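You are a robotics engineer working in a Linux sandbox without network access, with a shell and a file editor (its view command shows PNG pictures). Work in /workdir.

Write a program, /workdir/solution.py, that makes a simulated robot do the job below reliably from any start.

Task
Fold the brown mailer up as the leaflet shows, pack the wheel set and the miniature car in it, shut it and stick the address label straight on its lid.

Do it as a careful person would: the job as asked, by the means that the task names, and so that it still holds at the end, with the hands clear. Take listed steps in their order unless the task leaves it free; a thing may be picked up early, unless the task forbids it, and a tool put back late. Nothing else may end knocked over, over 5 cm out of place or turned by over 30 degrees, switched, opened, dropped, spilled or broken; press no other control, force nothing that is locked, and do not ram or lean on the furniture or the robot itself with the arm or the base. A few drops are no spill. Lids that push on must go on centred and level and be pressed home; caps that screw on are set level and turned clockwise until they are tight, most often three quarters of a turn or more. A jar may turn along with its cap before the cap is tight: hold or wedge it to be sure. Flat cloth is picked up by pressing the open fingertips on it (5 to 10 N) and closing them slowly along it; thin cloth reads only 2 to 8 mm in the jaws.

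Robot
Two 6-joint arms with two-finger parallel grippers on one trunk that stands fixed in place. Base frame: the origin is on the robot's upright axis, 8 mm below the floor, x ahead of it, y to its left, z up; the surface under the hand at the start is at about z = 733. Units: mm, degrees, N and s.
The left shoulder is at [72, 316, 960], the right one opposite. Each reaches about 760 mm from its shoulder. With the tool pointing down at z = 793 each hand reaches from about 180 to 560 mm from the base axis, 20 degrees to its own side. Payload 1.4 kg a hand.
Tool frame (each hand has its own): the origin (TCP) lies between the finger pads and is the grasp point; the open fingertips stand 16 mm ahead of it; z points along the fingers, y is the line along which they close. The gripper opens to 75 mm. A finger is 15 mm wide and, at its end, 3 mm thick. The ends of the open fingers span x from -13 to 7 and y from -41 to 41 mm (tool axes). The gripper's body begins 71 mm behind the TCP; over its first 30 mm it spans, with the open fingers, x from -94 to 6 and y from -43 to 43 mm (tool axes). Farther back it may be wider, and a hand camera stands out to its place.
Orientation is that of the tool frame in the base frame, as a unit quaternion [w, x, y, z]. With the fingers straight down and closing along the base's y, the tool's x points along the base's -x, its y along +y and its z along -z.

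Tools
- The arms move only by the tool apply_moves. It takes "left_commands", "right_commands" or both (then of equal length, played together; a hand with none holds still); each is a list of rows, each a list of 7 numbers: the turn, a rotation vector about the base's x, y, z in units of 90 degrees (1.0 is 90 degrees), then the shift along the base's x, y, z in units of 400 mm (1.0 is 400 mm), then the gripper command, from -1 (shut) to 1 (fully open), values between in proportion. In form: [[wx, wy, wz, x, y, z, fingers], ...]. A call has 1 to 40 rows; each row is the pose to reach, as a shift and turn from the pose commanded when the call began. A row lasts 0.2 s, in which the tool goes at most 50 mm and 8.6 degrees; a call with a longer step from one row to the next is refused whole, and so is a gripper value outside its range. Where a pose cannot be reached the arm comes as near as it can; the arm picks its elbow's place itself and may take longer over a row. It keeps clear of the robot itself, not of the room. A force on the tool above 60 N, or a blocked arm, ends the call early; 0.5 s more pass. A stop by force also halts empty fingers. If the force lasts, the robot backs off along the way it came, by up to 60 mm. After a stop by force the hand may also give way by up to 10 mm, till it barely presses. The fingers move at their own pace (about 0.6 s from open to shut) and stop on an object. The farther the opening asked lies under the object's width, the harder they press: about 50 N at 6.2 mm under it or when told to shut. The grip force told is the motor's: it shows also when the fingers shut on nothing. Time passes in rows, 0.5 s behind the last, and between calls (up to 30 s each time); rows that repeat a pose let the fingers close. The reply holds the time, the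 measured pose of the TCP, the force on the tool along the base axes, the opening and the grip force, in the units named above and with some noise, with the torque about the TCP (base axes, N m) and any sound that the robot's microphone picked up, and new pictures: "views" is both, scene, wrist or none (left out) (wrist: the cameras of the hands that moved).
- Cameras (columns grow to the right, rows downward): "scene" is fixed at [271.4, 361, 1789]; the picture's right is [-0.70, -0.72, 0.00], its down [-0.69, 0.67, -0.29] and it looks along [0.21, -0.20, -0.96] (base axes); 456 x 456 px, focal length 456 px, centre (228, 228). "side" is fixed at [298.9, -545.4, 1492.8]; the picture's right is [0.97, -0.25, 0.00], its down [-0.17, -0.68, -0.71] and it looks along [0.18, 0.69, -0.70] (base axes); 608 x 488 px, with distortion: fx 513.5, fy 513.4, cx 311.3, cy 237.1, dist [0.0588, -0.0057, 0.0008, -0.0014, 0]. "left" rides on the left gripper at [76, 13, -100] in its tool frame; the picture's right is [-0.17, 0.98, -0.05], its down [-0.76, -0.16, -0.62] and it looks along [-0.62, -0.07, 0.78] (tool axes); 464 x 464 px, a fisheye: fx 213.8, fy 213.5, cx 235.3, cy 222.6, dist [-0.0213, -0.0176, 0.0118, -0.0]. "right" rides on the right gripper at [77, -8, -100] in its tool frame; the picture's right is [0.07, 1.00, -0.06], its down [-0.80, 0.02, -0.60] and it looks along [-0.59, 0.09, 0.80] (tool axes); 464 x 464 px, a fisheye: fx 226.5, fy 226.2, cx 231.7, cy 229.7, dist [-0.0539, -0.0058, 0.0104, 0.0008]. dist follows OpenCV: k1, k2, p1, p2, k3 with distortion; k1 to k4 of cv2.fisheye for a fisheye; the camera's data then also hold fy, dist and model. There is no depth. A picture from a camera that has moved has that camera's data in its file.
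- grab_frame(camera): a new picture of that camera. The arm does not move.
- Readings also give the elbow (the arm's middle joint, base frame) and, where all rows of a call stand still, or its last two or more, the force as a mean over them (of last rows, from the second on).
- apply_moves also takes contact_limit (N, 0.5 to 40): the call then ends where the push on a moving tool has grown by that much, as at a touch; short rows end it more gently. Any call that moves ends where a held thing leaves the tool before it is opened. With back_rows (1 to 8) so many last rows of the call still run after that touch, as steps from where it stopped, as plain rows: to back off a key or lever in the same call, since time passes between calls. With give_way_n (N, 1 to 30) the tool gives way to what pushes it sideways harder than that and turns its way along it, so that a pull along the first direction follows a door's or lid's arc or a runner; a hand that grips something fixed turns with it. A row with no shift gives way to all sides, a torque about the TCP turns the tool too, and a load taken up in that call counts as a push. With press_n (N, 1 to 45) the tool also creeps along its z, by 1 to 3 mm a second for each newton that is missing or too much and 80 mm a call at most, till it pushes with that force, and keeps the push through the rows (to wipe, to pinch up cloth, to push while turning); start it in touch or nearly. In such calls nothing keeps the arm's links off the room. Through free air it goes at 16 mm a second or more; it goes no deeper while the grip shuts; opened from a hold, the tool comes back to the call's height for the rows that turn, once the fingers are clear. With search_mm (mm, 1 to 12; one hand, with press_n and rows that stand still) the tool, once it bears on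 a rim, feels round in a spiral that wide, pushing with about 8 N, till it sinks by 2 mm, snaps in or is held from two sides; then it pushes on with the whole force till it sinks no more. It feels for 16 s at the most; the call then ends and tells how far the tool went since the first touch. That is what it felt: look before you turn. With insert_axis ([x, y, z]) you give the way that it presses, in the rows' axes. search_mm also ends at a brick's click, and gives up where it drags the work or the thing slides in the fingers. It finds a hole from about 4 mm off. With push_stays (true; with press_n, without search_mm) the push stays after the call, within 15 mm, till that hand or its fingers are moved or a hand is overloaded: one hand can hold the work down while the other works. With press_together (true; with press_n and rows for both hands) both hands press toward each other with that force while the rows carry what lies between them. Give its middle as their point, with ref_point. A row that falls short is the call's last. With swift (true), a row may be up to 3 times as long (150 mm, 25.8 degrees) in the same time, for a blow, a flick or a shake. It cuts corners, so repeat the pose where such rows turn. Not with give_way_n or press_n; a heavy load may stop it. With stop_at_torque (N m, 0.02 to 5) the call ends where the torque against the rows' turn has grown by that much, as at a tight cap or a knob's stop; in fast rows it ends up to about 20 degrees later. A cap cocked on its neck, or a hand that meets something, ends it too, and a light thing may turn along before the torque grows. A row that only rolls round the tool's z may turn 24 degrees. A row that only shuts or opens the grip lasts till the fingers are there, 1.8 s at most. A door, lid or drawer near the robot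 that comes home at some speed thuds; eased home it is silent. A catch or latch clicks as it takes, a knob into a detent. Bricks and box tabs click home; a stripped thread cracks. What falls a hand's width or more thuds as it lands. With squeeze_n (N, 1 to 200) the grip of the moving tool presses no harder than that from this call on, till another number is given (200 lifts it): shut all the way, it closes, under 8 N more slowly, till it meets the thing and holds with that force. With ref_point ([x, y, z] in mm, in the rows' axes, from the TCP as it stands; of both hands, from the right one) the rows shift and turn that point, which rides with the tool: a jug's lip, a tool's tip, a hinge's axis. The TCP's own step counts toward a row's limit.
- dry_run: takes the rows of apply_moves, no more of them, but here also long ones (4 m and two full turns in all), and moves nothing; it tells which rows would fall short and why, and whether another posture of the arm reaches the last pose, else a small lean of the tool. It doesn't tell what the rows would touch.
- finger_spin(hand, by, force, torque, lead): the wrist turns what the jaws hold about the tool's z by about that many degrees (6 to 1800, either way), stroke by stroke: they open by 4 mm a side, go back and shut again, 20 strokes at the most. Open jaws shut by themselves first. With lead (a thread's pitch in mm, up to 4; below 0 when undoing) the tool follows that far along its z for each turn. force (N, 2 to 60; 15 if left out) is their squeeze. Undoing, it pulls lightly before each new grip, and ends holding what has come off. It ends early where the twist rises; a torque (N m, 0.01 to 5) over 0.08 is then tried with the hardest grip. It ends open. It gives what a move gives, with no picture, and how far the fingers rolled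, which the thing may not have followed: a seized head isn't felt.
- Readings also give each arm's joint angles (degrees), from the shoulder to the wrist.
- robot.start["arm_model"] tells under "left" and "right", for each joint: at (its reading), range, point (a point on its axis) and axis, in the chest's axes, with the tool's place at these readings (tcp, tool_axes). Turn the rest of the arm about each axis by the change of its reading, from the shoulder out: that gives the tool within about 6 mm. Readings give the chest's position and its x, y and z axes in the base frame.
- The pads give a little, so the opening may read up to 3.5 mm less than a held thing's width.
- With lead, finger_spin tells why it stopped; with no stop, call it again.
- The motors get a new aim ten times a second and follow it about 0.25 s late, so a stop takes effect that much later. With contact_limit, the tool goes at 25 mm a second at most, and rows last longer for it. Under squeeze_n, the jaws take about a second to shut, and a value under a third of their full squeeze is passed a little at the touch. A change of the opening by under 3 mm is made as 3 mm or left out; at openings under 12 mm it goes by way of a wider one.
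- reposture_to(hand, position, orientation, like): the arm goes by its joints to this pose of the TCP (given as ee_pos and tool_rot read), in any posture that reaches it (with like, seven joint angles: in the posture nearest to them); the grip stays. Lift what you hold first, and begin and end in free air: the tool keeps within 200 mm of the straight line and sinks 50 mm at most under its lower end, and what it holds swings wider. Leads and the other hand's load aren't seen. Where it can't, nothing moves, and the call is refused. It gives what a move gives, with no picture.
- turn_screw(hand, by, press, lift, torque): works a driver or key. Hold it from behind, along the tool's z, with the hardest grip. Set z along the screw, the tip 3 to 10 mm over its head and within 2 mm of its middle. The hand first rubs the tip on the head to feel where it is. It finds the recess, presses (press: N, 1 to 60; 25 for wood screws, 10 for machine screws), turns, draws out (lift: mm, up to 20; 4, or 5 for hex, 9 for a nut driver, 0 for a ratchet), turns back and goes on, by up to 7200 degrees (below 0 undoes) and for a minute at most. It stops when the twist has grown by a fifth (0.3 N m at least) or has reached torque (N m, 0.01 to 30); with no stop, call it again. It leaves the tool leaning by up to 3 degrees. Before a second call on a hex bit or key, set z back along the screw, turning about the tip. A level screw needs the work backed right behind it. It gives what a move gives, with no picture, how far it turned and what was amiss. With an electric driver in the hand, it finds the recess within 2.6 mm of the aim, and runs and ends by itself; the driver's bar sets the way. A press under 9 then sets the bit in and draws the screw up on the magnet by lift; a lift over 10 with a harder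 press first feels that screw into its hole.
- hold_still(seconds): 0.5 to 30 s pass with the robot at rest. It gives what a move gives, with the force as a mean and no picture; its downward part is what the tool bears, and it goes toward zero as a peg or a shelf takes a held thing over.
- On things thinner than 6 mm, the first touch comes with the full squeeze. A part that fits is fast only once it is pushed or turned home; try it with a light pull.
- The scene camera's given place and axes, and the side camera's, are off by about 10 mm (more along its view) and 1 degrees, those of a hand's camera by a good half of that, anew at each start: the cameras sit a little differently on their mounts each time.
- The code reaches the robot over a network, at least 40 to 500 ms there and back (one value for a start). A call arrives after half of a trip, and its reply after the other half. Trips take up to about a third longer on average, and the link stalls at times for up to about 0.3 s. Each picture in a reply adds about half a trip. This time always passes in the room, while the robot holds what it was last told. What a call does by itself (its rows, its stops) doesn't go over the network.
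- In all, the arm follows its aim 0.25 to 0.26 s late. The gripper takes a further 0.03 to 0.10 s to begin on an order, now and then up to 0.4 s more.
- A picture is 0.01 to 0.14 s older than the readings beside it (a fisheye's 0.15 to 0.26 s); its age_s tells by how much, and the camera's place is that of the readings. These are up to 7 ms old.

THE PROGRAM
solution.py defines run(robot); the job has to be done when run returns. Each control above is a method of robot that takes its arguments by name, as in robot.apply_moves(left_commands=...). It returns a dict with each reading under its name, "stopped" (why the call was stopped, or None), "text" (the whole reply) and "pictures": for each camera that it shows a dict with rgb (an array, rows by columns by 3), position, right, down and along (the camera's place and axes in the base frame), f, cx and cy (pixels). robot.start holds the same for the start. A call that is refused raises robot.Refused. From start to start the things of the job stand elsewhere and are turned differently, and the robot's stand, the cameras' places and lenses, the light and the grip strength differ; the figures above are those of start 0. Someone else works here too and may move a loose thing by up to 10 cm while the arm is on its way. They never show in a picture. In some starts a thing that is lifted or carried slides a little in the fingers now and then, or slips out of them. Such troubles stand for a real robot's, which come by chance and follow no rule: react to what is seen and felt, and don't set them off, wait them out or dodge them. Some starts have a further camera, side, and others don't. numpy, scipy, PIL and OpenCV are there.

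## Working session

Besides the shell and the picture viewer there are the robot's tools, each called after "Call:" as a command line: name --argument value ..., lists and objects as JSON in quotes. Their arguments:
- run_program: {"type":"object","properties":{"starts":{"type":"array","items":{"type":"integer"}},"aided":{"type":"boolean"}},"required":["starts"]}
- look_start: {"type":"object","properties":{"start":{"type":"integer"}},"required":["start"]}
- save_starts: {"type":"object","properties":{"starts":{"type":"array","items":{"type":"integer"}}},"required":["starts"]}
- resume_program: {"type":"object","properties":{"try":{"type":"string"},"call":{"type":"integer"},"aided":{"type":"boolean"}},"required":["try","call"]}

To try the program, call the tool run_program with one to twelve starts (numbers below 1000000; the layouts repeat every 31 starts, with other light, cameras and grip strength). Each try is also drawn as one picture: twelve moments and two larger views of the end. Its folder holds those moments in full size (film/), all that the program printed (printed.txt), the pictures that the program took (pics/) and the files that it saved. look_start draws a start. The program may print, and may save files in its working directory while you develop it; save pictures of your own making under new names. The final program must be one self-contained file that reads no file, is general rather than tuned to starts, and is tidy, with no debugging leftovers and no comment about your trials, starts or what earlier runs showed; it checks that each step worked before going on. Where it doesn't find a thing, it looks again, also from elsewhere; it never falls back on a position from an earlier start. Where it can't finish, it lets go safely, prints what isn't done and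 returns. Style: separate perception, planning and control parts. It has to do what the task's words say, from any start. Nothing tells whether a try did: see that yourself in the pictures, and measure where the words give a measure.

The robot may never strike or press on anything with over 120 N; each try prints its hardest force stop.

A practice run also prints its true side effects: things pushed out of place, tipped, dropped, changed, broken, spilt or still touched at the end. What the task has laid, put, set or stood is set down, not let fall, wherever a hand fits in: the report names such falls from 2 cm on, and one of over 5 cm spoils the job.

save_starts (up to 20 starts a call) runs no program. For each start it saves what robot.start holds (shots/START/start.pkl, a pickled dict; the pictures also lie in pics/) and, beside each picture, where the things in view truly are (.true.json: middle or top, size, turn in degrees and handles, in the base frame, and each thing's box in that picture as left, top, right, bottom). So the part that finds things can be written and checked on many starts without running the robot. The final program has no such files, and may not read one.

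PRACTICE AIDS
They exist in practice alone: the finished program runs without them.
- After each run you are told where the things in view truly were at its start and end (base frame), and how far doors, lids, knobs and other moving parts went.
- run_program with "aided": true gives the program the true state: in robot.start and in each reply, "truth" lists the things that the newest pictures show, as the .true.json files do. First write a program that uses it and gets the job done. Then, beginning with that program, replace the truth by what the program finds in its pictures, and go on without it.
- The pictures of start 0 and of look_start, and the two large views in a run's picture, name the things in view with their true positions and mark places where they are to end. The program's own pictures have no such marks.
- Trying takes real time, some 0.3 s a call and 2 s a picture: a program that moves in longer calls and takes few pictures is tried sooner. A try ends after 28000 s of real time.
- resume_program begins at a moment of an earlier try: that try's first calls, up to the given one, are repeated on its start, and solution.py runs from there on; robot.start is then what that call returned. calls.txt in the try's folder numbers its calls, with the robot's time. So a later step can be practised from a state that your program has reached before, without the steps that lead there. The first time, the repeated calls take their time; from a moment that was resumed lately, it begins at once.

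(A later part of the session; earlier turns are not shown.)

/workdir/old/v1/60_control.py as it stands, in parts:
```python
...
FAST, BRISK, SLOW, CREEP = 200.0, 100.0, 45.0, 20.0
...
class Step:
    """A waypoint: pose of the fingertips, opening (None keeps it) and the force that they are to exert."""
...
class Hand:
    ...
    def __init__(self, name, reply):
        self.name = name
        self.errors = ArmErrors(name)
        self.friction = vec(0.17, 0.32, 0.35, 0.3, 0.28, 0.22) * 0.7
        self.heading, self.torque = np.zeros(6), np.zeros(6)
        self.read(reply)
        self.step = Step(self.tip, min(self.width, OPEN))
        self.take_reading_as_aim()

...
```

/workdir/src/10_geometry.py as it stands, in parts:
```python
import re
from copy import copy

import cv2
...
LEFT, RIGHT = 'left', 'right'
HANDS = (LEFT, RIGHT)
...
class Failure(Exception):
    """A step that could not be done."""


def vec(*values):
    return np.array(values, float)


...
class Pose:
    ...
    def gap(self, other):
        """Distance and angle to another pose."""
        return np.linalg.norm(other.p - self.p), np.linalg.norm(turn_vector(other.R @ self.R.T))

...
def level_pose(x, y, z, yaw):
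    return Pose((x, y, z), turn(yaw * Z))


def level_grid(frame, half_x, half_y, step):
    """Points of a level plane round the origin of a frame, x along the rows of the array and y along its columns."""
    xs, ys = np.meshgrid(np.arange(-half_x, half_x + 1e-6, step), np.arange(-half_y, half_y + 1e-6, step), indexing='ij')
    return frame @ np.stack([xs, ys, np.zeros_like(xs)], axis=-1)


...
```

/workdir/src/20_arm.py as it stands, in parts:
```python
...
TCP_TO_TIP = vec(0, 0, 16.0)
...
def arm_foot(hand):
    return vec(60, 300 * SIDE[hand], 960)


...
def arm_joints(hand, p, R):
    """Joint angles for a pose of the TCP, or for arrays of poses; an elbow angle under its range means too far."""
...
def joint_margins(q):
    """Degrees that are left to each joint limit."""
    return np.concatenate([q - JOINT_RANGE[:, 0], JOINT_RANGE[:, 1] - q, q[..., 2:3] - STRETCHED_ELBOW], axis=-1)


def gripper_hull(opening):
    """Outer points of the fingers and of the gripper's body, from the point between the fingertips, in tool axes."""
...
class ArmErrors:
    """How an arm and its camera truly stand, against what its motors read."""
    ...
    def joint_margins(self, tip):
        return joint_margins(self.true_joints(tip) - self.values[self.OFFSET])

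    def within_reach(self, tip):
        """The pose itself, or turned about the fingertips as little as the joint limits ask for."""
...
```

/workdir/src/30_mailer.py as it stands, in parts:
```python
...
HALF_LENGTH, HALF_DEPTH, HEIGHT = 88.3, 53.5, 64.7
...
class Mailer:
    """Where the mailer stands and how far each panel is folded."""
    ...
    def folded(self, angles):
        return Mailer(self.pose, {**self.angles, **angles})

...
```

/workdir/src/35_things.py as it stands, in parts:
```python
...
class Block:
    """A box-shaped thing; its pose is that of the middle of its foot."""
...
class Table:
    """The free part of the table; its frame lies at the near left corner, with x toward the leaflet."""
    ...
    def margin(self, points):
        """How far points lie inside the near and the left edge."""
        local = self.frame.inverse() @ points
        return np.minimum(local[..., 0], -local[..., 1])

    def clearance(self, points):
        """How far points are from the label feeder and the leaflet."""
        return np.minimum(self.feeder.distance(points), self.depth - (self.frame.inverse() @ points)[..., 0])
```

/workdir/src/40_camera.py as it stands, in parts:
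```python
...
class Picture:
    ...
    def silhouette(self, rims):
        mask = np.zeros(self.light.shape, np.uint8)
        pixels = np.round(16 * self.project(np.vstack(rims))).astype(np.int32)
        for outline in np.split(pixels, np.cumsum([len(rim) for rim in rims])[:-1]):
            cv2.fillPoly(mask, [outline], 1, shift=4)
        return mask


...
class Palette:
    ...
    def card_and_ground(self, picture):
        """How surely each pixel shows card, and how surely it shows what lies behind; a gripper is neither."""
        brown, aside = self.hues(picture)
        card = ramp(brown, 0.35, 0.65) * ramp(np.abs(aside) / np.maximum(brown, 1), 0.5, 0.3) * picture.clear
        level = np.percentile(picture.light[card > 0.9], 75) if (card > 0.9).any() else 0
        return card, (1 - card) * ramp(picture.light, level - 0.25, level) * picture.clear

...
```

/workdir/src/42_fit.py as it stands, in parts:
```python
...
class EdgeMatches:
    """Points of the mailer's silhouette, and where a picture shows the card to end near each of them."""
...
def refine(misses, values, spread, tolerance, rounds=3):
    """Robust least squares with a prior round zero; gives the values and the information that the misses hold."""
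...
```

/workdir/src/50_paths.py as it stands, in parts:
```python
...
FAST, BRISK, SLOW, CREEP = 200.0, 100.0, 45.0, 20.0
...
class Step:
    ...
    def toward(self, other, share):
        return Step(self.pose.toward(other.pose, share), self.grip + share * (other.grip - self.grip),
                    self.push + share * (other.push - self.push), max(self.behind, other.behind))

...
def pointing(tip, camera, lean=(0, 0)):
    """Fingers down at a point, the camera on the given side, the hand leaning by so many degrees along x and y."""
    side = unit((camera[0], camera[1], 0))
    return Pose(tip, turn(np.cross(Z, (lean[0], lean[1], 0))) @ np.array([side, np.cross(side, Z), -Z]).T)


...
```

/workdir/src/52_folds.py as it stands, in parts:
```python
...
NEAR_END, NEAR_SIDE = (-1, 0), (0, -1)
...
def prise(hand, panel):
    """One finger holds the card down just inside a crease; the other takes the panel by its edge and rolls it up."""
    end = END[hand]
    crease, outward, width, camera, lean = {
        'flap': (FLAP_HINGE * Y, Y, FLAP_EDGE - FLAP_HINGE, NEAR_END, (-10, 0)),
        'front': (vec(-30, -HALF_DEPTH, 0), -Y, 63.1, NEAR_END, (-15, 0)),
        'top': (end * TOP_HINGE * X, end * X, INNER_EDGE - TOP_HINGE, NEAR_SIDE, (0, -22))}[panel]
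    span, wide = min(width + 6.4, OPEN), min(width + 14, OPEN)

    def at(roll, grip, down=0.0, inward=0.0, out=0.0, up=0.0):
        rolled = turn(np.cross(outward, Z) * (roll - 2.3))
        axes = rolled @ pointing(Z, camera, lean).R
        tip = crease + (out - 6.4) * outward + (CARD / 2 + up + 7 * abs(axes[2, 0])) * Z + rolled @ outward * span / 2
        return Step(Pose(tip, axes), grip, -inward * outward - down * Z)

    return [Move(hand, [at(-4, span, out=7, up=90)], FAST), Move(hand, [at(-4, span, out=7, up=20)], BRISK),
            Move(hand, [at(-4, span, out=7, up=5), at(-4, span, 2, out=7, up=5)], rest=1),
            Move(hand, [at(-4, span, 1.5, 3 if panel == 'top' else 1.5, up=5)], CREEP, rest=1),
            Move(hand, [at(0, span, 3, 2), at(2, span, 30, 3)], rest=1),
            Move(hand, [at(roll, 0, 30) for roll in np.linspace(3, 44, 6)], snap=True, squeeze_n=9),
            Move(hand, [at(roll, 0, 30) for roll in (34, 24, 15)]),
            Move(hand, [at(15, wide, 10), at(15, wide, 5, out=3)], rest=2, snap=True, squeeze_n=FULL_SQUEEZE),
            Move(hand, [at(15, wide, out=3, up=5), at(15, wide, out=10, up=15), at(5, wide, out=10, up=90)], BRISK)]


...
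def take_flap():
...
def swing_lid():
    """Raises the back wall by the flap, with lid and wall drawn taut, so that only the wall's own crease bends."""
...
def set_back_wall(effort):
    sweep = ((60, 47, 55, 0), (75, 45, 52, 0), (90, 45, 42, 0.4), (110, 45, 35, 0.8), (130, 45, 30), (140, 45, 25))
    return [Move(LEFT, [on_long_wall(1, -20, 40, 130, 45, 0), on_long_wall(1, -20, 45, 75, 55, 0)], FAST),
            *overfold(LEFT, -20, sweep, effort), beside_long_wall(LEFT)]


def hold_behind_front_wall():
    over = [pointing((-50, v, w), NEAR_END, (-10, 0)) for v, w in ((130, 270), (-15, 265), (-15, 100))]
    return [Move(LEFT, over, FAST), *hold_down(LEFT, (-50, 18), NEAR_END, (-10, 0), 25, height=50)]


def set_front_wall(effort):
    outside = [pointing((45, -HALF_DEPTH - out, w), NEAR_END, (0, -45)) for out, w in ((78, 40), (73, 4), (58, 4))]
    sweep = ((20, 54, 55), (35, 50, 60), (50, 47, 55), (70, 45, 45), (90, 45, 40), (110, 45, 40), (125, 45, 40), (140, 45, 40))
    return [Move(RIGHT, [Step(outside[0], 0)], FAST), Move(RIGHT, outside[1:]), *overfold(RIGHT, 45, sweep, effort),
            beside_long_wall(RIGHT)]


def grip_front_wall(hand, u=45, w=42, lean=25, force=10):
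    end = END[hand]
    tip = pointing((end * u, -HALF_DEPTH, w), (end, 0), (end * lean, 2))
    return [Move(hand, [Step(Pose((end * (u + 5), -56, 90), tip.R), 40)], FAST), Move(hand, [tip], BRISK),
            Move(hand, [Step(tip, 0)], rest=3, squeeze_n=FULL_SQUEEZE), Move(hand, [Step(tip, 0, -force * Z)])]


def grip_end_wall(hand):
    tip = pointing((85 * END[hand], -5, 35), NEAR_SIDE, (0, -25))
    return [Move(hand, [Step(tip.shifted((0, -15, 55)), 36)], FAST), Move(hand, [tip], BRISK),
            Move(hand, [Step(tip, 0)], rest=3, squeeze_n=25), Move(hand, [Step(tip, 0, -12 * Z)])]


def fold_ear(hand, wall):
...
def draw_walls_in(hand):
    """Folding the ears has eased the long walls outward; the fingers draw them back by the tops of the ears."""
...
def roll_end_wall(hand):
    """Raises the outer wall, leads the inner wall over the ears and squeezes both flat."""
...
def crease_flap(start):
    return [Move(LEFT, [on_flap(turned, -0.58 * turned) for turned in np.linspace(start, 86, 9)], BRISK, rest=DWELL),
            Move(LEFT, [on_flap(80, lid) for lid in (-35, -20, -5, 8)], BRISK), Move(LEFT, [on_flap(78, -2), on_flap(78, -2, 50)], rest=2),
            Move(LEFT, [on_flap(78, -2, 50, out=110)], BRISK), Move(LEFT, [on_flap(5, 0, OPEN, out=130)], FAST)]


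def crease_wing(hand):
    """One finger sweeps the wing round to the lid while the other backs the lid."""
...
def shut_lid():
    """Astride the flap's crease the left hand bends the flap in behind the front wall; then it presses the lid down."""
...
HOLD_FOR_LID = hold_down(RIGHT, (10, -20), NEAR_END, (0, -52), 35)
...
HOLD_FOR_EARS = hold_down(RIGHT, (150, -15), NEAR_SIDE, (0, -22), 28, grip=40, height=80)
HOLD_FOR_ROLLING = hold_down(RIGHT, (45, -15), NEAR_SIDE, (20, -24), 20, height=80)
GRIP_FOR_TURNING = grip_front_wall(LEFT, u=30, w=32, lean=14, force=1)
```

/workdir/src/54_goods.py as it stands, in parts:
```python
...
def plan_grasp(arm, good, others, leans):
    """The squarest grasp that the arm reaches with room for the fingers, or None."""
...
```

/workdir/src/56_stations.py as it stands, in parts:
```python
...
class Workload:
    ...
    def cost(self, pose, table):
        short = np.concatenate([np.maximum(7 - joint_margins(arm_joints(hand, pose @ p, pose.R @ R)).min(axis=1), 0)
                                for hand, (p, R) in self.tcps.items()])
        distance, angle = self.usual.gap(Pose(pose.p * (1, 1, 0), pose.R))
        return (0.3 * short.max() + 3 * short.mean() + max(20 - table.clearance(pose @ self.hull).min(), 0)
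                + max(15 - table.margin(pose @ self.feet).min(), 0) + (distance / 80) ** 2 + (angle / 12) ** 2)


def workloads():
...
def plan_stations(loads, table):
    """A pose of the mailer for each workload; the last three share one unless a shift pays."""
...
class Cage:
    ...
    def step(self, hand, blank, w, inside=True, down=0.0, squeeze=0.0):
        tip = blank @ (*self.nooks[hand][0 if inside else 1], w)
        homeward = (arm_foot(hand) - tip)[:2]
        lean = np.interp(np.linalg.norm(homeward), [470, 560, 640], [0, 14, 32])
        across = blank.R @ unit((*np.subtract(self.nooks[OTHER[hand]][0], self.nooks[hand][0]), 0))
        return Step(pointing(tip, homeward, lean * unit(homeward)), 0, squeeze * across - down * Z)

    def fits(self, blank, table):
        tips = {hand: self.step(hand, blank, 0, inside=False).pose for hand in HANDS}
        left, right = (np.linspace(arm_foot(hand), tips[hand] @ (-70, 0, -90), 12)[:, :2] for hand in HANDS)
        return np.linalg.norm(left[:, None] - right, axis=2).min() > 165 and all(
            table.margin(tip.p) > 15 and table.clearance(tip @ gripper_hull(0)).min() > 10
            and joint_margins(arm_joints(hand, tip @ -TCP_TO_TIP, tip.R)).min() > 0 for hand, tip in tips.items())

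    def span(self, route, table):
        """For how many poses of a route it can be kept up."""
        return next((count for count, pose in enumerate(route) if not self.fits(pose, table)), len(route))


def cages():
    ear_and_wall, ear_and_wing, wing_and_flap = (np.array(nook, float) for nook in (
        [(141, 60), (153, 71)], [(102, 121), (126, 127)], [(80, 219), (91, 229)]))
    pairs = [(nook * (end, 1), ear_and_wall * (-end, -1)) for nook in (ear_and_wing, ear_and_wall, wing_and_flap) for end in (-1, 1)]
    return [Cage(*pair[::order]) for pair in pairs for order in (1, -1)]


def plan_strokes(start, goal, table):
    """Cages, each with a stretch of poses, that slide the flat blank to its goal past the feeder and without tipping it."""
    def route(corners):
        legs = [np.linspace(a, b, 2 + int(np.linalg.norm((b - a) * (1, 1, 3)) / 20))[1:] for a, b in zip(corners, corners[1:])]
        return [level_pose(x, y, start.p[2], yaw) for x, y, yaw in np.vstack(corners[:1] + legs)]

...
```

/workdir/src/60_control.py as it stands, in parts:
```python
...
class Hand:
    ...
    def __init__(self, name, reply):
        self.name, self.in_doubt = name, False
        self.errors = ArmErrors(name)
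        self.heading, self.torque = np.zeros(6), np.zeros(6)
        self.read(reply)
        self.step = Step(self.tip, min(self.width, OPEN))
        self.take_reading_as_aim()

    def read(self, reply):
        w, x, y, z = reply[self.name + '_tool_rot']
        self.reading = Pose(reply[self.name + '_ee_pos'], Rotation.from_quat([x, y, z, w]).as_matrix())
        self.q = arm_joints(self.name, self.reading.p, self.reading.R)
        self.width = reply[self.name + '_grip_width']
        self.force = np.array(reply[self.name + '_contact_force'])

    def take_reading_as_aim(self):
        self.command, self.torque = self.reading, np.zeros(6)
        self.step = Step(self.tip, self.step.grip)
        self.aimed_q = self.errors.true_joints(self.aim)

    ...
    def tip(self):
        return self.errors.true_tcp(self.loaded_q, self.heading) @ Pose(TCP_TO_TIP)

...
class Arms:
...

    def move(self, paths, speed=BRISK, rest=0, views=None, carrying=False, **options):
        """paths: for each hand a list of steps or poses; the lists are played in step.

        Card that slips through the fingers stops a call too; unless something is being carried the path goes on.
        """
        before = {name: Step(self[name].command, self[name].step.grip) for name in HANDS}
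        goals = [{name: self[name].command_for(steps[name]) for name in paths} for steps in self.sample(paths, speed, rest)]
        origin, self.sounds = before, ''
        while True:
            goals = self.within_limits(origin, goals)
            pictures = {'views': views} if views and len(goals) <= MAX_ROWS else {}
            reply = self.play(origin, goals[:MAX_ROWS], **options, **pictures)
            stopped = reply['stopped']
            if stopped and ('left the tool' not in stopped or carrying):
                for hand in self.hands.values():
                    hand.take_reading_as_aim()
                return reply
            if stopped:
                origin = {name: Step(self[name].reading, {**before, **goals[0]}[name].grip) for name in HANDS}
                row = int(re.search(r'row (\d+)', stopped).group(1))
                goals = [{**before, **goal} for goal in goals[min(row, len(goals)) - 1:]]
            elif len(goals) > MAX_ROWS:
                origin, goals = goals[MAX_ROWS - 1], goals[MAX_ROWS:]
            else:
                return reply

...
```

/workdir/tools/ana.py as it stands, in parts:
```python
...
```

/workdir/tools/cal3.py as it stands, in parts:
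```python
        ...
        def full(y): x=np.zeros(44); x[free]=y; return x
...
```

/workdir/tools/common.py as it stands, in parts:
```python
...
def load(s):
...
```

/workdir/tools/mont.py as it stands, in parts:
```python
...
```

View /workdir/v/a.png

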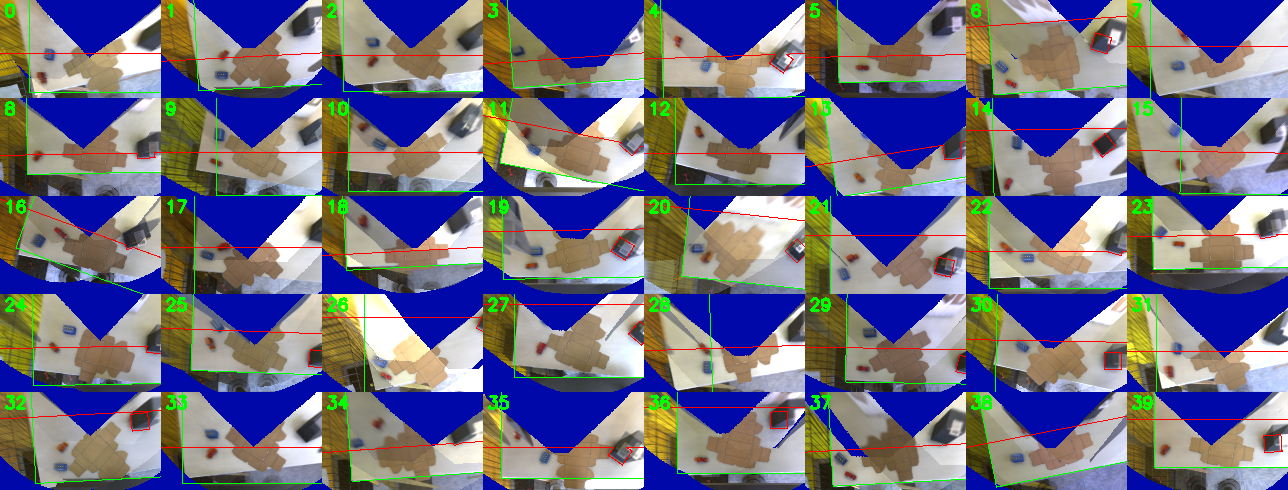

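```bash
cd /workdir && cat > tools/plan.py <<'E'
exec(open('/workdir/tools/ana.py').read())
Ls=pickle.load(open('/workdir/layouts.pkl','rb'))
Ls[4]['t']=(224,448,719,0); Ls[26]['t']=(205,596,717,14); Ls[13]['t']=(280,560,731,9)
loads=workloads(); ims=[]
def setup(s):
    L=Ls[s]; return level_pose(*L['b']),Table(level_pose(*L['t']),460,Block(level_pose(*L['f']),FEEDER_SIZE)),{n:Block(level_pose(*g[0]),g[1]) for n,g in L['goods'].items()}
for s in map(int,sys.argv[1:]):
    b,tb,goods=setup(s); t=time.time(); S=plan_stations(loads,tb); t1=time.time()
    try: K=plan_strokes(b,S['long walls'],tb)
    except Failure as e: print(s,e); K=[]
    print(s,*['%d,%d,%.0f:%.0f'%(*p.p[:2],p.yaw,loads[n].cost(p,tb)) for n,p in S.items()],'|',[len(k[1]) for k in K],'%.0f'%min([tb.clearance(p@FLAT_OUTLINE).min() for k in K for p in k[1]]+[999]),'t %.1f %.1f'%(t1-t,time.time()-t1),
      [(lambda g: g and g.lean)(plan_grasp(ArmErrors(LEFT),g,[o for o in goods.values() if o is not g],(30,36,42,48,20,10))) for g in goods.values()])
E
python3 tools/plan.py 1 3 4 5 6 8 13 18 23 24 26 27 29 38 0 30 21 17 19 11
python3 - <<'E'
import sys; sys.argv=sys.argv[:1]
exec(open('/workdir/tools/plan.py').read())
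b,tb,_=setup(8); tb.feeder.pose.p[1]=-2000; tb.frame.p[0]=100; tb.frame.p[1]=2000; tb.depth=900
for n,l in loads.items():
    print(n); 
    for x in (380,420,460,500): print(x,*['%3.0f'%(l.cost(level_pose(x,y,725,l.usual.yaw),tb)-((x-l.usual.p[0])**2+(y-l.usual.p[1])**2)/6400) for y in range(-100,261,40)])
E
```

```text
1 there is no room to turn the flat mailer
1 380,20,-10:33 380,-20,-90:3 380,-100,-90:5 380,0,-90:18 | [] 999 t 1.6 2.1 [30, 30]
3 there is no room to turn the flat mailer
3 420,20,10:1 420,40,-90:0 420,40,-90:0 420,40,-90:9 | [] 999 t 1.6 0.4 [30, 36]
4 there is no room to turn the flat mailer
4 380,0,0:0 420,40,-90:0 420,40,-90:0 420,40,-90:9 | [] 999 t 1.6 1.2 [30, 30]
5 380,0,-10:2 420,0,-90:0 380,100,-80:2 440,80,-90:10 | [16] 11 t 1.6 0.4 [30, 30]
6 there is no room to turn the flat mailer
6 380,0,0:0 420,40,-90:0 420,40,-90:0 420,40,-90:9 | [] 999 t 1.6 0.6 [30, 30]
8 there is no room to turn the flat mailer
8 420,0,10:1 440,60,-90:1 440,60,-90:1 440,60,-90:8 | [] 999 t 1.6 1.0 [48, 30]
13 there is no room to turn the flat mailer
13 440,140,0:38 440,140,-90:3 440,140,-90:20 420,140,-80:11 | [] 999 t 1.6 0.3 [42, 30]
18 there is no room to turn the flat mailer
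18 420,60,10:12 440,100,-90:2 440,100,-90:4 420,60,-90:10 | [] 999 t 1.6 0.8 [36, 30]
23 400,40,10:1 400,20,-90:0 380,140,-80:5 440,40,-90:8 | [14, 4] 20 t 1.6 0.3 [30, 30]
24 380,-20,0:12 420,60,-80:4 380,40,-90:3 380,40,-90:14 | [17, 11] 4 t 1.6 0.7 [30, 30]
26 there is no room to turn the flat mailer
26 440,40,0:11 420,80,-90:1 420,80,-90:3 440,40,-90:8 | [] 999 t 1.6 0.8 [30, 30]
27 380,20,0:1 380,0,-90:1 380,0,-90:1 420,40,-90:9 | [18, 3] 4 t 1.6 0.6 [30, 30]
29 380,0,0:0 420,40,-90:0 420,40,-90:0 420,40,-90:9 | [10, 10] 57 t 1.6 0.7 [30, 30]
38 there is no room to turn the flat mailer
38 420,40,10:1 440,40,-90:0 440,40,-90:0 440,40,-90:8 | [] 999 t 1.6 0.9 [30, 30]
0 380,80,10:6 420,120,-90:2 420,120,-90:13 400,140,-80:14 | [11, 8] 50 t 1.7 0.3 [30, 30]
30 380,20,0:4 380,20,-90:2 380,20,-90:2 420,40,-90:9 | [11] -30 t 1.7 0.2 [30, None]
21 400,40,10:1 420,40,-90:0 380,120,-80:3 420,40,-90:9 | [12, 11] -30 t 1.6 0.8 [30, 30]
17 380,20,0:7 380,0,-90:1 380,0,-90:1 420,40,-90:9 | [11] -61 t 1.6 0.2 [30, 30]
19 380,20,0:0 420,40,-90:3 420,40,-90:0 420,40,-90:9 | [14, 2] 7 t 1.6 0.3 [30, 30]
11 there is no room to turn the flat mailer
11 380,0,0:0 420,40,-90:0 420,40,-90:0 420,40,-90:9 | [] 999 t 1.6 1.4 [30, 30]
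long walls
380  14   4   0   0   6  14  22  33  51  76
420  24  14   4   2  10  18  27  44  67  95
460  35  25  16  11  16  24  41  62  89 121
500  56  39  31  27  33  46  67  93 120 149
left
380  13   6   2   1   2   2   2   0   0   0
420   8   4   0   0   0   0   0   0   1   9
460  11   6   2   1   2   6   8  11  14  19
500  21  16  15  15  15  16  18  20  24  33
right
380   2   2   1   2   4   9  15  23  35  48
420   0   0   0   0   1   4  11  23  36  52
460   6   2   1   2   5   9  15  28  43  68
500  17  16  15  15  16  19  24  38  60  90
finish
380  36  28  19  15  14  18  23  29  37  50
420  34  24  14  10  10  13  20  27  38  57
460  39  28  18  13  12  12  22  33  50  70
500  50  37  28  24  21  25  34  47  68  93
```

```bash
cd /workdir && cat > /tmp/t.py <<'E'
import sys; sys.argv=sys.argv[:1]
exec(open('/workdir/tools/plan.py').read())
def why(c,blank,table):
    tips = {hand: c.step(hand, blank, 0, inside=False).pose for hand in HANDS}
    left, right = (np.linspace(arm_foot(hand), tips[hand] @ (-70, 0, -90), 12)[:, :2] for hand in HANDS)
    d=np.linalg.norm(left[:, None] - right, axis=2).min()
    if d<100: return ''
    return '[d%.0f m%.0f c%.0f j%.0f]'%(d,min(table.margin(t.p) for t in tips.values()),min(table.clearance(t@gripper_hull(0)).min() for t in tips.values()),min(joint_margins(arm_joints(h, t @ -TCP_TO_TIP, t.R)).min() for h,t in tips.items()))
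for s,g in ((8,(420,0,10)),(4,(380,0,0)),(26,(440,40,0))):
    b,tb,_=setup(s); G=level_pose(*g[:2],b.p[2],g[2])
    for f in (0,.25,.5,.75,1): print(s,f,*[('%d'%k+w) for k,c in enumerate(cages()) for w in [why(c,b.toward(G,f),tb)] if w])
for r in range(200,741,40):
    print(r,[l for l in range(0,60,2) if joint_margins(arm_joints(LEFT,(t:=pointing((60+r,300,720),(-1,0),(-l,0)))@-TCP_TO_TIP,t.R)).min()>4][:1],end=' ')
E
python3 /tmp/t.py
```

```text
8 0 0[d261 m25 c99 j-16] 3[d293 m83 c85 j10] 4[d274 m25 c117 j9] 7[d292 m83 c72 j36] 8[d251 m25 c33 j-33] 11[d305 m83 c61 j-16]
8 0.25 0[d300 m94 c76 j16] 3[d234 m7 c99 j-16] 4[d291 m94 c76 j41] 7[d253 m7 c110 j6] 8[d328 m94 c71 j-16] 11[d215 m7 c36 j-35]
8 0.5 0[d299 m117 c83 j32] 3[d143 m-44 c98 j-16] 4[d290 m58 c83 j32] 7[d169 m-44 c105 j-16] 8[d354 m168 c83 j18] 11[d110 m-44 c53 j-52]
8 0.75 0[d276 m28 c126 j3] 2[d155 m-60 c103 j-16] 4[d241 m-15 c126 j3] 6[d125 m-60 c106 j-16] 8[d352 m94 c126 j3] 10[d213 m-60 c101 j-1]
8 1 0[d203 m-42 c111 j-16] 2[d246 m-38 c146 j15] 4[d153 m-60 c111 j-16] 6[d220 m-38 c121 j-5] 8[d306 m-23 c111 j-16] 10[d307 m-38 c195 j43]
4 0 1[d278 m80 c53 j2] 2[d264 m106 c49 j36] 5[d292 m132 c20 j2] 6[d284 m164 c49 j36] 9[d269 m-18 c53 j2] 10[d243 m1 c49 j36]
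4 0.25 1[d214 m33 c31 j-16] 2[d294 m147 c17 j51] 5[d249 m71 c31 j-16] 6[d292 m197 c17 j41] 9[d176 m-42 c31 j-16] 10[d322 m41 c17 j51]
4 0.5 1[d134 m9 c27 j-16] 2[d290 m121 c54 j46] 5[d179 m26 c27 j-16] 6[d289 m121 c54 j28] 8[d179 m-33 c30 j-16] 10[d336 m102 c54 j56]
4 0.75 0[d161 m9 c30 j-16] 2[d276 m54 c105 j37] 4[d108 m3 c30 j-16] 6[d256 m54 c64 j13] 8[d263 m5 c30 j-16] 10[d333 m54 c138 j51]
4 1 0[d236 m30 c50 j2] 2[d218 m3 c69 j17] 4[d192 m3 c50 j2] 6[d192 m3 c50 j2] 8[d329 m65 c50 j2] 10[d274 m3 c109 j42]
26 0 1[d307 m145 c138 j-16] 2[d254 m47 c59 j-91] 5[d328 m185 c138 j-19] 6[d287 m88 c59 j-91] 9[d280 m37 c138 j11] 10[d212 m-34 c59 j-91]
26 0.25 1[d216 m38 c86 j10] 2[d311 m77 c157 j-17] 5[d258 m89 c86 j2] 6[d321 m136 c157 j-17] 9[d155 m-57 c86 j15] 10[d327 m-30 c157 j-17]
26 0.5 1[d114 m-25 c61 j-7] 2[d311 m108 c149 j10] 5[d164 m-0 c61 j-7] 6[d303 m108 c149 j10] 8[d151 m-80 c87 j-94] 10[d360 m38 c149 j10]
26 0.75 0[d157 m-35 c109 j-48] 2[d272 m-1 c147 j38] 4[d106 m-44 c109 j-48] 6[d249 m-1 c106 j14] 8[d268 m-33 c109 j-48] 10[d335 m-1 c208 j45]
26 1 0[d246 m2 c40 j-16] 2[d200 m-72 c111 j3] 4[d201 m-38 c40 j-16] 6[d171 m-72 c107 j-16] 8[d340 m61 c40 j-16] 10[d259 m-72 c114 j19]
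200 [0] 240 [0] 280 [0] 320 [0] 360 [0] 400 [0] 440 [0] 480 [0] 520 [8] 560 [18] 600 [26] 640 [36] 680 [46] 720 [] 
```

```bash
cd /workdir && python3 - <<'E'
s=open('src/52_folds.py').read()
s=s.replace("(vec(-30, -HALF_DEPTH, 0), -Y, 63.1, NEAR_END, (-15, 0))","(vec(-45, -HALF_DEPTH, 0), -Y, 63.1, NEAR_END, (-24, 0))")
open('src/52_folds.py','w').write(s)
s=open('src/56_stations.py').read()
s=s.replace("[470, 560, 640], [0, 14, 32])","[475, 660], [0, 43])")
a=s.index('    def fits(self'); b=s.index('def cages')
s=s[:a]+'''    def span(self, route, table):
        """For how many poses of a route it can be kept up; a fingertip may leave the table but not come back onto it."""
        least = np.full(2, np.inf)
        for count, blank in enumerate(route):
            tips = [self.step(hand, blank, 0, inside=count > 0).pose for hand in HANDS]
            left, right = (np.linspace(arm_foot(hand), tip @ (-70, 0, -90), 12)[:, :2] for hand, tip in zip(HANDS, tips))
            margins = table.margin(np.array([tip.p for tip in tips]))
            least = np.minimum(least, margins)
            if (np.linalg.norm(left[:, None] - right, axis=2).min() < 180
                    or np.any((least < 15) & ((margins > least + 3) | (count == 0)))
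                    or min(table.clearance(tip @ gripper_hull(0)).min() for tip in tips) < 10
                    or min(joint_margins(arm_joints(hand, tip @ -TCP_TO_TIP, tip.R)).min() for hand, tip in zip(HANDS, tips)) < 0):
                return count
        return len(route)


'''+s[b:]
open('src/56_stations.py','w').write(s)
E
cat > /tmp/t.py <<'E'
import sys; sys.argv=sys.argv[:1]
exec(open('/workdir/tools/plan.py').read())
def rep(pose,names):
    o=[]
    for n in names.split(';'):
        w=(0,)
        for m in eval(n):
            if m.options['speed']>=FAST: continue
            e=ArmErrors(m.hand)
            for st in m.steps:
                t=pose@st.pose; g=e.within_reach(t); w=max(w,(round(g.gap(t)[1]),int(np.argmin(e.joint_margins(t)))))
        if w[0]>1: o.append('%s %s'%(n,w))
    print(pose.p[:2],round(pose.yaw),*o,sep=' | ')
for p in ((400,0,0),(440,100,0),(460,100,10),(460,140,10)):
    rep(level_pose(p[0],p[1],725,p[2]),"prise(LEFT,'flap');prise(RIGHT,'front');HOLD_FOR_LID;take_flap();swing_lid();set_back_wall(1);hold_behind_front_wall();set_front_wall(1);GRIP_FOR_TURNING")
for p in ((420,0,-90),(420,65,-90),(440,140,-90),(440,140,-75)):
    rep(level_pose(p[0],p[1],725,p[2]),"GRIP_FOR_TURNING;HOLD_FOR_EARS;HOLD_FOR_ROLLING;draw_walls_in(LEFT);grip_end_wall(LEFT);crease_flap(10);shut_lid();"+';'.join(x.replace('h','LEFT' if h==LEFT else 'RIGHT') for h in HANDS for x in ("prise(h,'top')","fold_ear(h,'back')","fold_ear(h,'front')","roll_end_wall(h)","grip_front_wall(h)","crease_wing(h)")))
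E
python3 /tmp/t.py; python3 tools/plan.py 1 3 4 5 6 8 13 18 24 26 38 0 11
```

```text
[400.   0.] | 0
[440. 100.] | 0 | prise(RIGHT,'front') (11, 12) | swing_lid() (2, 9)
[460. 100.] | 10 | prise(RIGHT,'front') (4, 12) | set_front_wall(1) (11, 12)
[460. 140.] | 10 | prise(RIGHT,'front') (15, 12) | set_front_wall(1) (15, 12)
[420.   0.] | -90 | shut_lid() (10, 11)
[420.  65.] | -90 | shut_lid() (3, 11) | crease_wing(RIGHT) (5, 11)
[440. 140.] | -90 | crease_wing(LEFT) (4, 9) | prise(RIGHT,'top') (4, 12) | fold_ear(RIGHT,'front') (6, 11) | crease_wing(RIGHT) (12, 11)
[440. 140.] | -75 | crease_flap(10) (2, 3) | shut_lid() (7, 11) | fold_ear(RIGHT,'back') (21, 12) | crease_wing(RIGHT) (10, 12)
1 there is no room to turn the flat mailer
1 380,40,-10:29 380,-20,-90:3 380,-100,-90:5 380,0,-90:18 | [] 999 t 1.7 2.4 [30, 30]
3 420,20,10:1 420,40,-90:0 420,40,-90:0 420,40,-90:9 | [7] 53 t 1.7 0.2 [30, 36]
4 380,0,0:0 420,40,-90:0 420,40,-90:0 420,40,-90:9 | [15] -1 t 1.7 0.3 [30, 30]
5 400,80,10:2 420,0,-90:0 380,100,-80:2 440,80,-90:10 | [19] 11 t 1.7 0.7 [30, 30]
6 380,0,0:0 420,40,-90:0 420,40,-90:0 420,40,-90:9 | [9] 6 t 1.7 0.2 [30, 30]
8 420,0,10:1 440,60,-90:1 440,60,-90:1 440,60,-90:8 | [19] 55 t 1.6 0.3 [48, 30]
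13 440,140,10:29 440,140,-90:3 440,140,-90:20 420,140,-80:11 | [13] 85 t 1.6 0.3 [42, 30]
18 420,80,10:4 440,100,-90:2 440,100,-90:4 420,60,-90:10 | [17] 52 t 1.6 0.3 [36, 30]
24 380,-20,0:12 420,60,-80:4 380,40,-90:3 380,40,-90:14 | [16, 12] 4 t 1.6 0.7 [30, 30]
26 440,40,0:4 420,80,-90:1 420,80,-90:3 440,40,-90:8 | [13, 13] 100 t 1.6 0.7 [30, 30]
38 420,40,10:1 440,40,-90:0 440,40,-90:0 440,40,-90:8 | [16] 7 t 1.6 0.3 [30, 30]
0 400,80,10:2 420,120,-90:2 420,120,-90:13 400,140,-80:14 | [18] 29 t 1.6 0.3 [30, 30]
11 380,0,0:0 420,40,-90:0 420,40,-90:0 420,40,-90:9 | [21] 24 t 1.6 0.3 [30, 30]
```

```bash
cd /workdir && cat > src/44_track.py <<'E'


# =====================================================================================================
# Perception: the mailer as it is being folded
# =====================================================================================================

class MailerFit:
    """The mailer's pose and the angles of its bent panels, as measured in some pictures."""

    def __init__(self, pictures, palettes, expected, ranges):
        self.views = [(picture, *palettes[picture.hand].card_and_ground(picture)) for picture in pictures]
        self.ranges = ranges
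        self.fit(expected)
        if not self.good:
            self.fit(self.search_pose(expected))

    def cover(self, mailer):
        rims = mailer.rims()
        return sum(np.sum((card - ground)[picture.silhouette(rims) > 0]) for picture, card, ground in self.views)

    def search_pose(self, mailer):
        for reach, step, turns in ((120, 20, (0,)), (20, 10, range(-40, 41, 8)), (10, 5, (-4, 0, 4))):
            poses = [level_pose(*p, mailer.pose.yaw + yaw) for p in level_grid(mailer.pose, reach, reach, step).reshape(-1, 3) for yaw in turns]
            mailer = max((Mailer(pose, mailer.angles) for pose in poses), key=self.cover)
        return mailer

    def search_angles(self, mailer):
        expected = mailer.angles
        for name, (low, high) in 2 * list(self.ranges.items()):
            best = max(range(low, high + 1, 4), key=lambda angle: self.cover(mailer.folded({name: angle})) - abs(angle - expected[name]))
            mailer = mailer.folded({name: best})
        return mailer

    def fit(self, start):
        start = self.search_angles(start)
        names = list(start.angles)

        def changed(values):
            return Mailer(start.pose @ level_pose(*values[:2], 0, values[2]),
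                          {name: start.angles[name] + change for name, change in zip(names, values[3:])})

        def misses(values):
            edges = changed(values).edges()
            return np.concatenate([found.misses(edges, found.picture.pose) for found in matches])

        values, spread = np.zeros(3 + len(names)), np.r_[15, 15, 6, np.full(len(names), 6.0)]
        for radius, tolerance in ((18, 4), (10, 2), (5, 1), (3, 0.7)):
            matches = [EdgeMatches(*view, changed(values), radius) for view in self.views]
            values, information = refine(misses, values, spread, tolerance, rounds=2)
        self.mailer = changed(values)
        self.hits, self.shown = int(np.sum(np.abs(misses(values)) < 1.8)), sum(found.shown.sum() for found in matches)
        self.good = self.hits >= max(30, 0.6 * self.shown)
E
python3 - <<'E'
s=open('/workdir/src/60_control.py').read()
s=s.replace("def move(self, paths, speed=BRISK, rest=0, views=None, carrying=False, **options):","def move(self, paths, speed=BRISK, rest=0, snap=False, views=None, carrying=False, **options):")
s=s.replace('''        before = {name: Step(self[name].command''','''        for name in paths if snap else ():
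            last = self[name].step
            self[name].step = Step(last.pose, paths[name][0].grip, last.push, last.behind)
        states = {name: dict(vars(hand)) for name, hand in self.hands.items()}
        try:
            return self.follow(paths, speed, rest, views, carrying, options)
        except (self.robot.Refused, Failure) as error:
            for name, hand in self.hands.items():
                if hand.reading is states[name]['reading']:
                    vars(hand).update(states[name])
                else:
                    hand.take_reading_as_aim()
            raise Mishap(str(error))

    def follow(self, paths, speed, rest, views, carrying, options):
        before = {name: Step(self[name].command''')
s=s.replace('''                    hand.take_reading_as_aim()
                return reply
''','''                    hand.take_reading_as_aim()
                raise Mishap(stopped)
''')
s=s.replace('''        self.command, self.torque = self.reading, np.zeros(6)
''','''        self.command, self.torque, self.in_doubt = self.reading, np.zeros(6), True
''').replace("self.name, self.in_doubt = name, False","self.name = name")
s=s.replace('''        self.take_reading_as_aim()

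    def read(''','''        self.take_reading_as_aim()
        self.in_doubt = False

    def read(''')
open('/workdir/src/60_control.py','w').write(s)
s=open('/workdir/src/10_geometry.py').read()
s=s.replace('''    """A step that could not be done."""
''','''    """A step that could not be done."""


class Mishap(Exception):
    """A move that went wrong; the step may be tried again."""
''').replace("import re\n","import re\nfrom contextlib import contextmanager\n")
open('/workdir/src/10_geometry.py','w').write(s)
E
grep -n "in_doubt" src/60_control.py; grep -h "STOPPED" runs/0[3-5]*/out.txt | sed -E 's/#[0-9]+ //; s/[0-9]+/N/g' | sort | uniq -c | sort -rn | head; grep -l "left the tool" runs/0[2-5]*/out.txt | xargs grep -A1 "left the tool" | cut -c1-150 | tail -20
```

```text
23:        self.in_doubt = False
33:        self.command, self.torque, self.in_doubt = self.reading, np.zeros(6), True
167:            hand.in_doubt |= bool(reply['stopped'])
172:        if hand.in_doubt:
174:            hand.in_doubt = False
      2 STOPPED stopped in row N (right hand): the held thing left the tool; the commanded pose is now the measured one
      2 STOPPED stopped in row N (right hand): the force on the tool passed its limit at N N (the readings are from after the stop); the commanded pose is now the measured one
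      2 STOPPED stopped in row N (right hand): the arm was blocked; the commanded pose is now the measured one
      1 STOPPED stopped in row N (left hand): the held thing left the tool; the commanded pose is now the measured one
      1 STOPPED stopped in row N (left hand): the force on the tool passed its limit at N N (the readings are from after the stop); the commanded pose is now the measured one
      1 STOPPED stopped in row N (left hand): the arm was blocked; the commanded pose is now the measured one
      1 STOPPED stopped in row N (left hand): the arm was blocked (hand on something outside); the commanded pose is now the measured one
runs/045_start8/out.txt:#109 STOPPED stopped in row 1 (left hand): the held thing left the tool; the commanded pose is now the measured one
runs/045_start8/out.txt:#109 ['stopped in row 1 (left hand): the held thing left the tool; the commanded pose is now the measured one']
runs/045_start8/out.txt-#109 w18 l [-83  16  21] e[0 0 0] F[-1  0  0] w16 box [416, -6, 719] -88 t0 B=86 F=88 lbe=90 lfe=90 lO=90 lT=48 lI=124 rbe=-21
--
runs/050_start8/out.txt:#154 STOPPED stopped in row 1 (right hand): the held thing left the tool; the commanded pose is now the measured one
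runs/050_start8/out.txt:#154 ['stopped in row 1 (right hand): the held thing left the tool; the commanded pose is now the measured one']
runs/050_start8/out.txt-#154 V2 r [76 -5 33] e[0 0 0] F[-1  0  0] w37 box [418, 64, 720] -91 t0 F=88 lfe=90 lO=90 lT=89 lI=91 rbe=97 rfe=97 rO=90 rT=9
--
runs/052_start8/out.txt:#154 STOPPED stopped in row 1 (right hand): the held thing left the tool; the commanded pose is now the measured one
runs/052_start8/out.txt:#154 ['stopped in row 1 (right hand): the held thing left the tool; the commanded pose is now the measured one']
runs/052_start8/out.txt-#156 flat r [80 -6 31] e[-5  2 11] F[-1  2 -3] w19 box [418, 65, 720] -91 t1 F=88 lbe=90 lfe=90 lO=90 lT=89 lI=91 rbe=90 rfe=9
```

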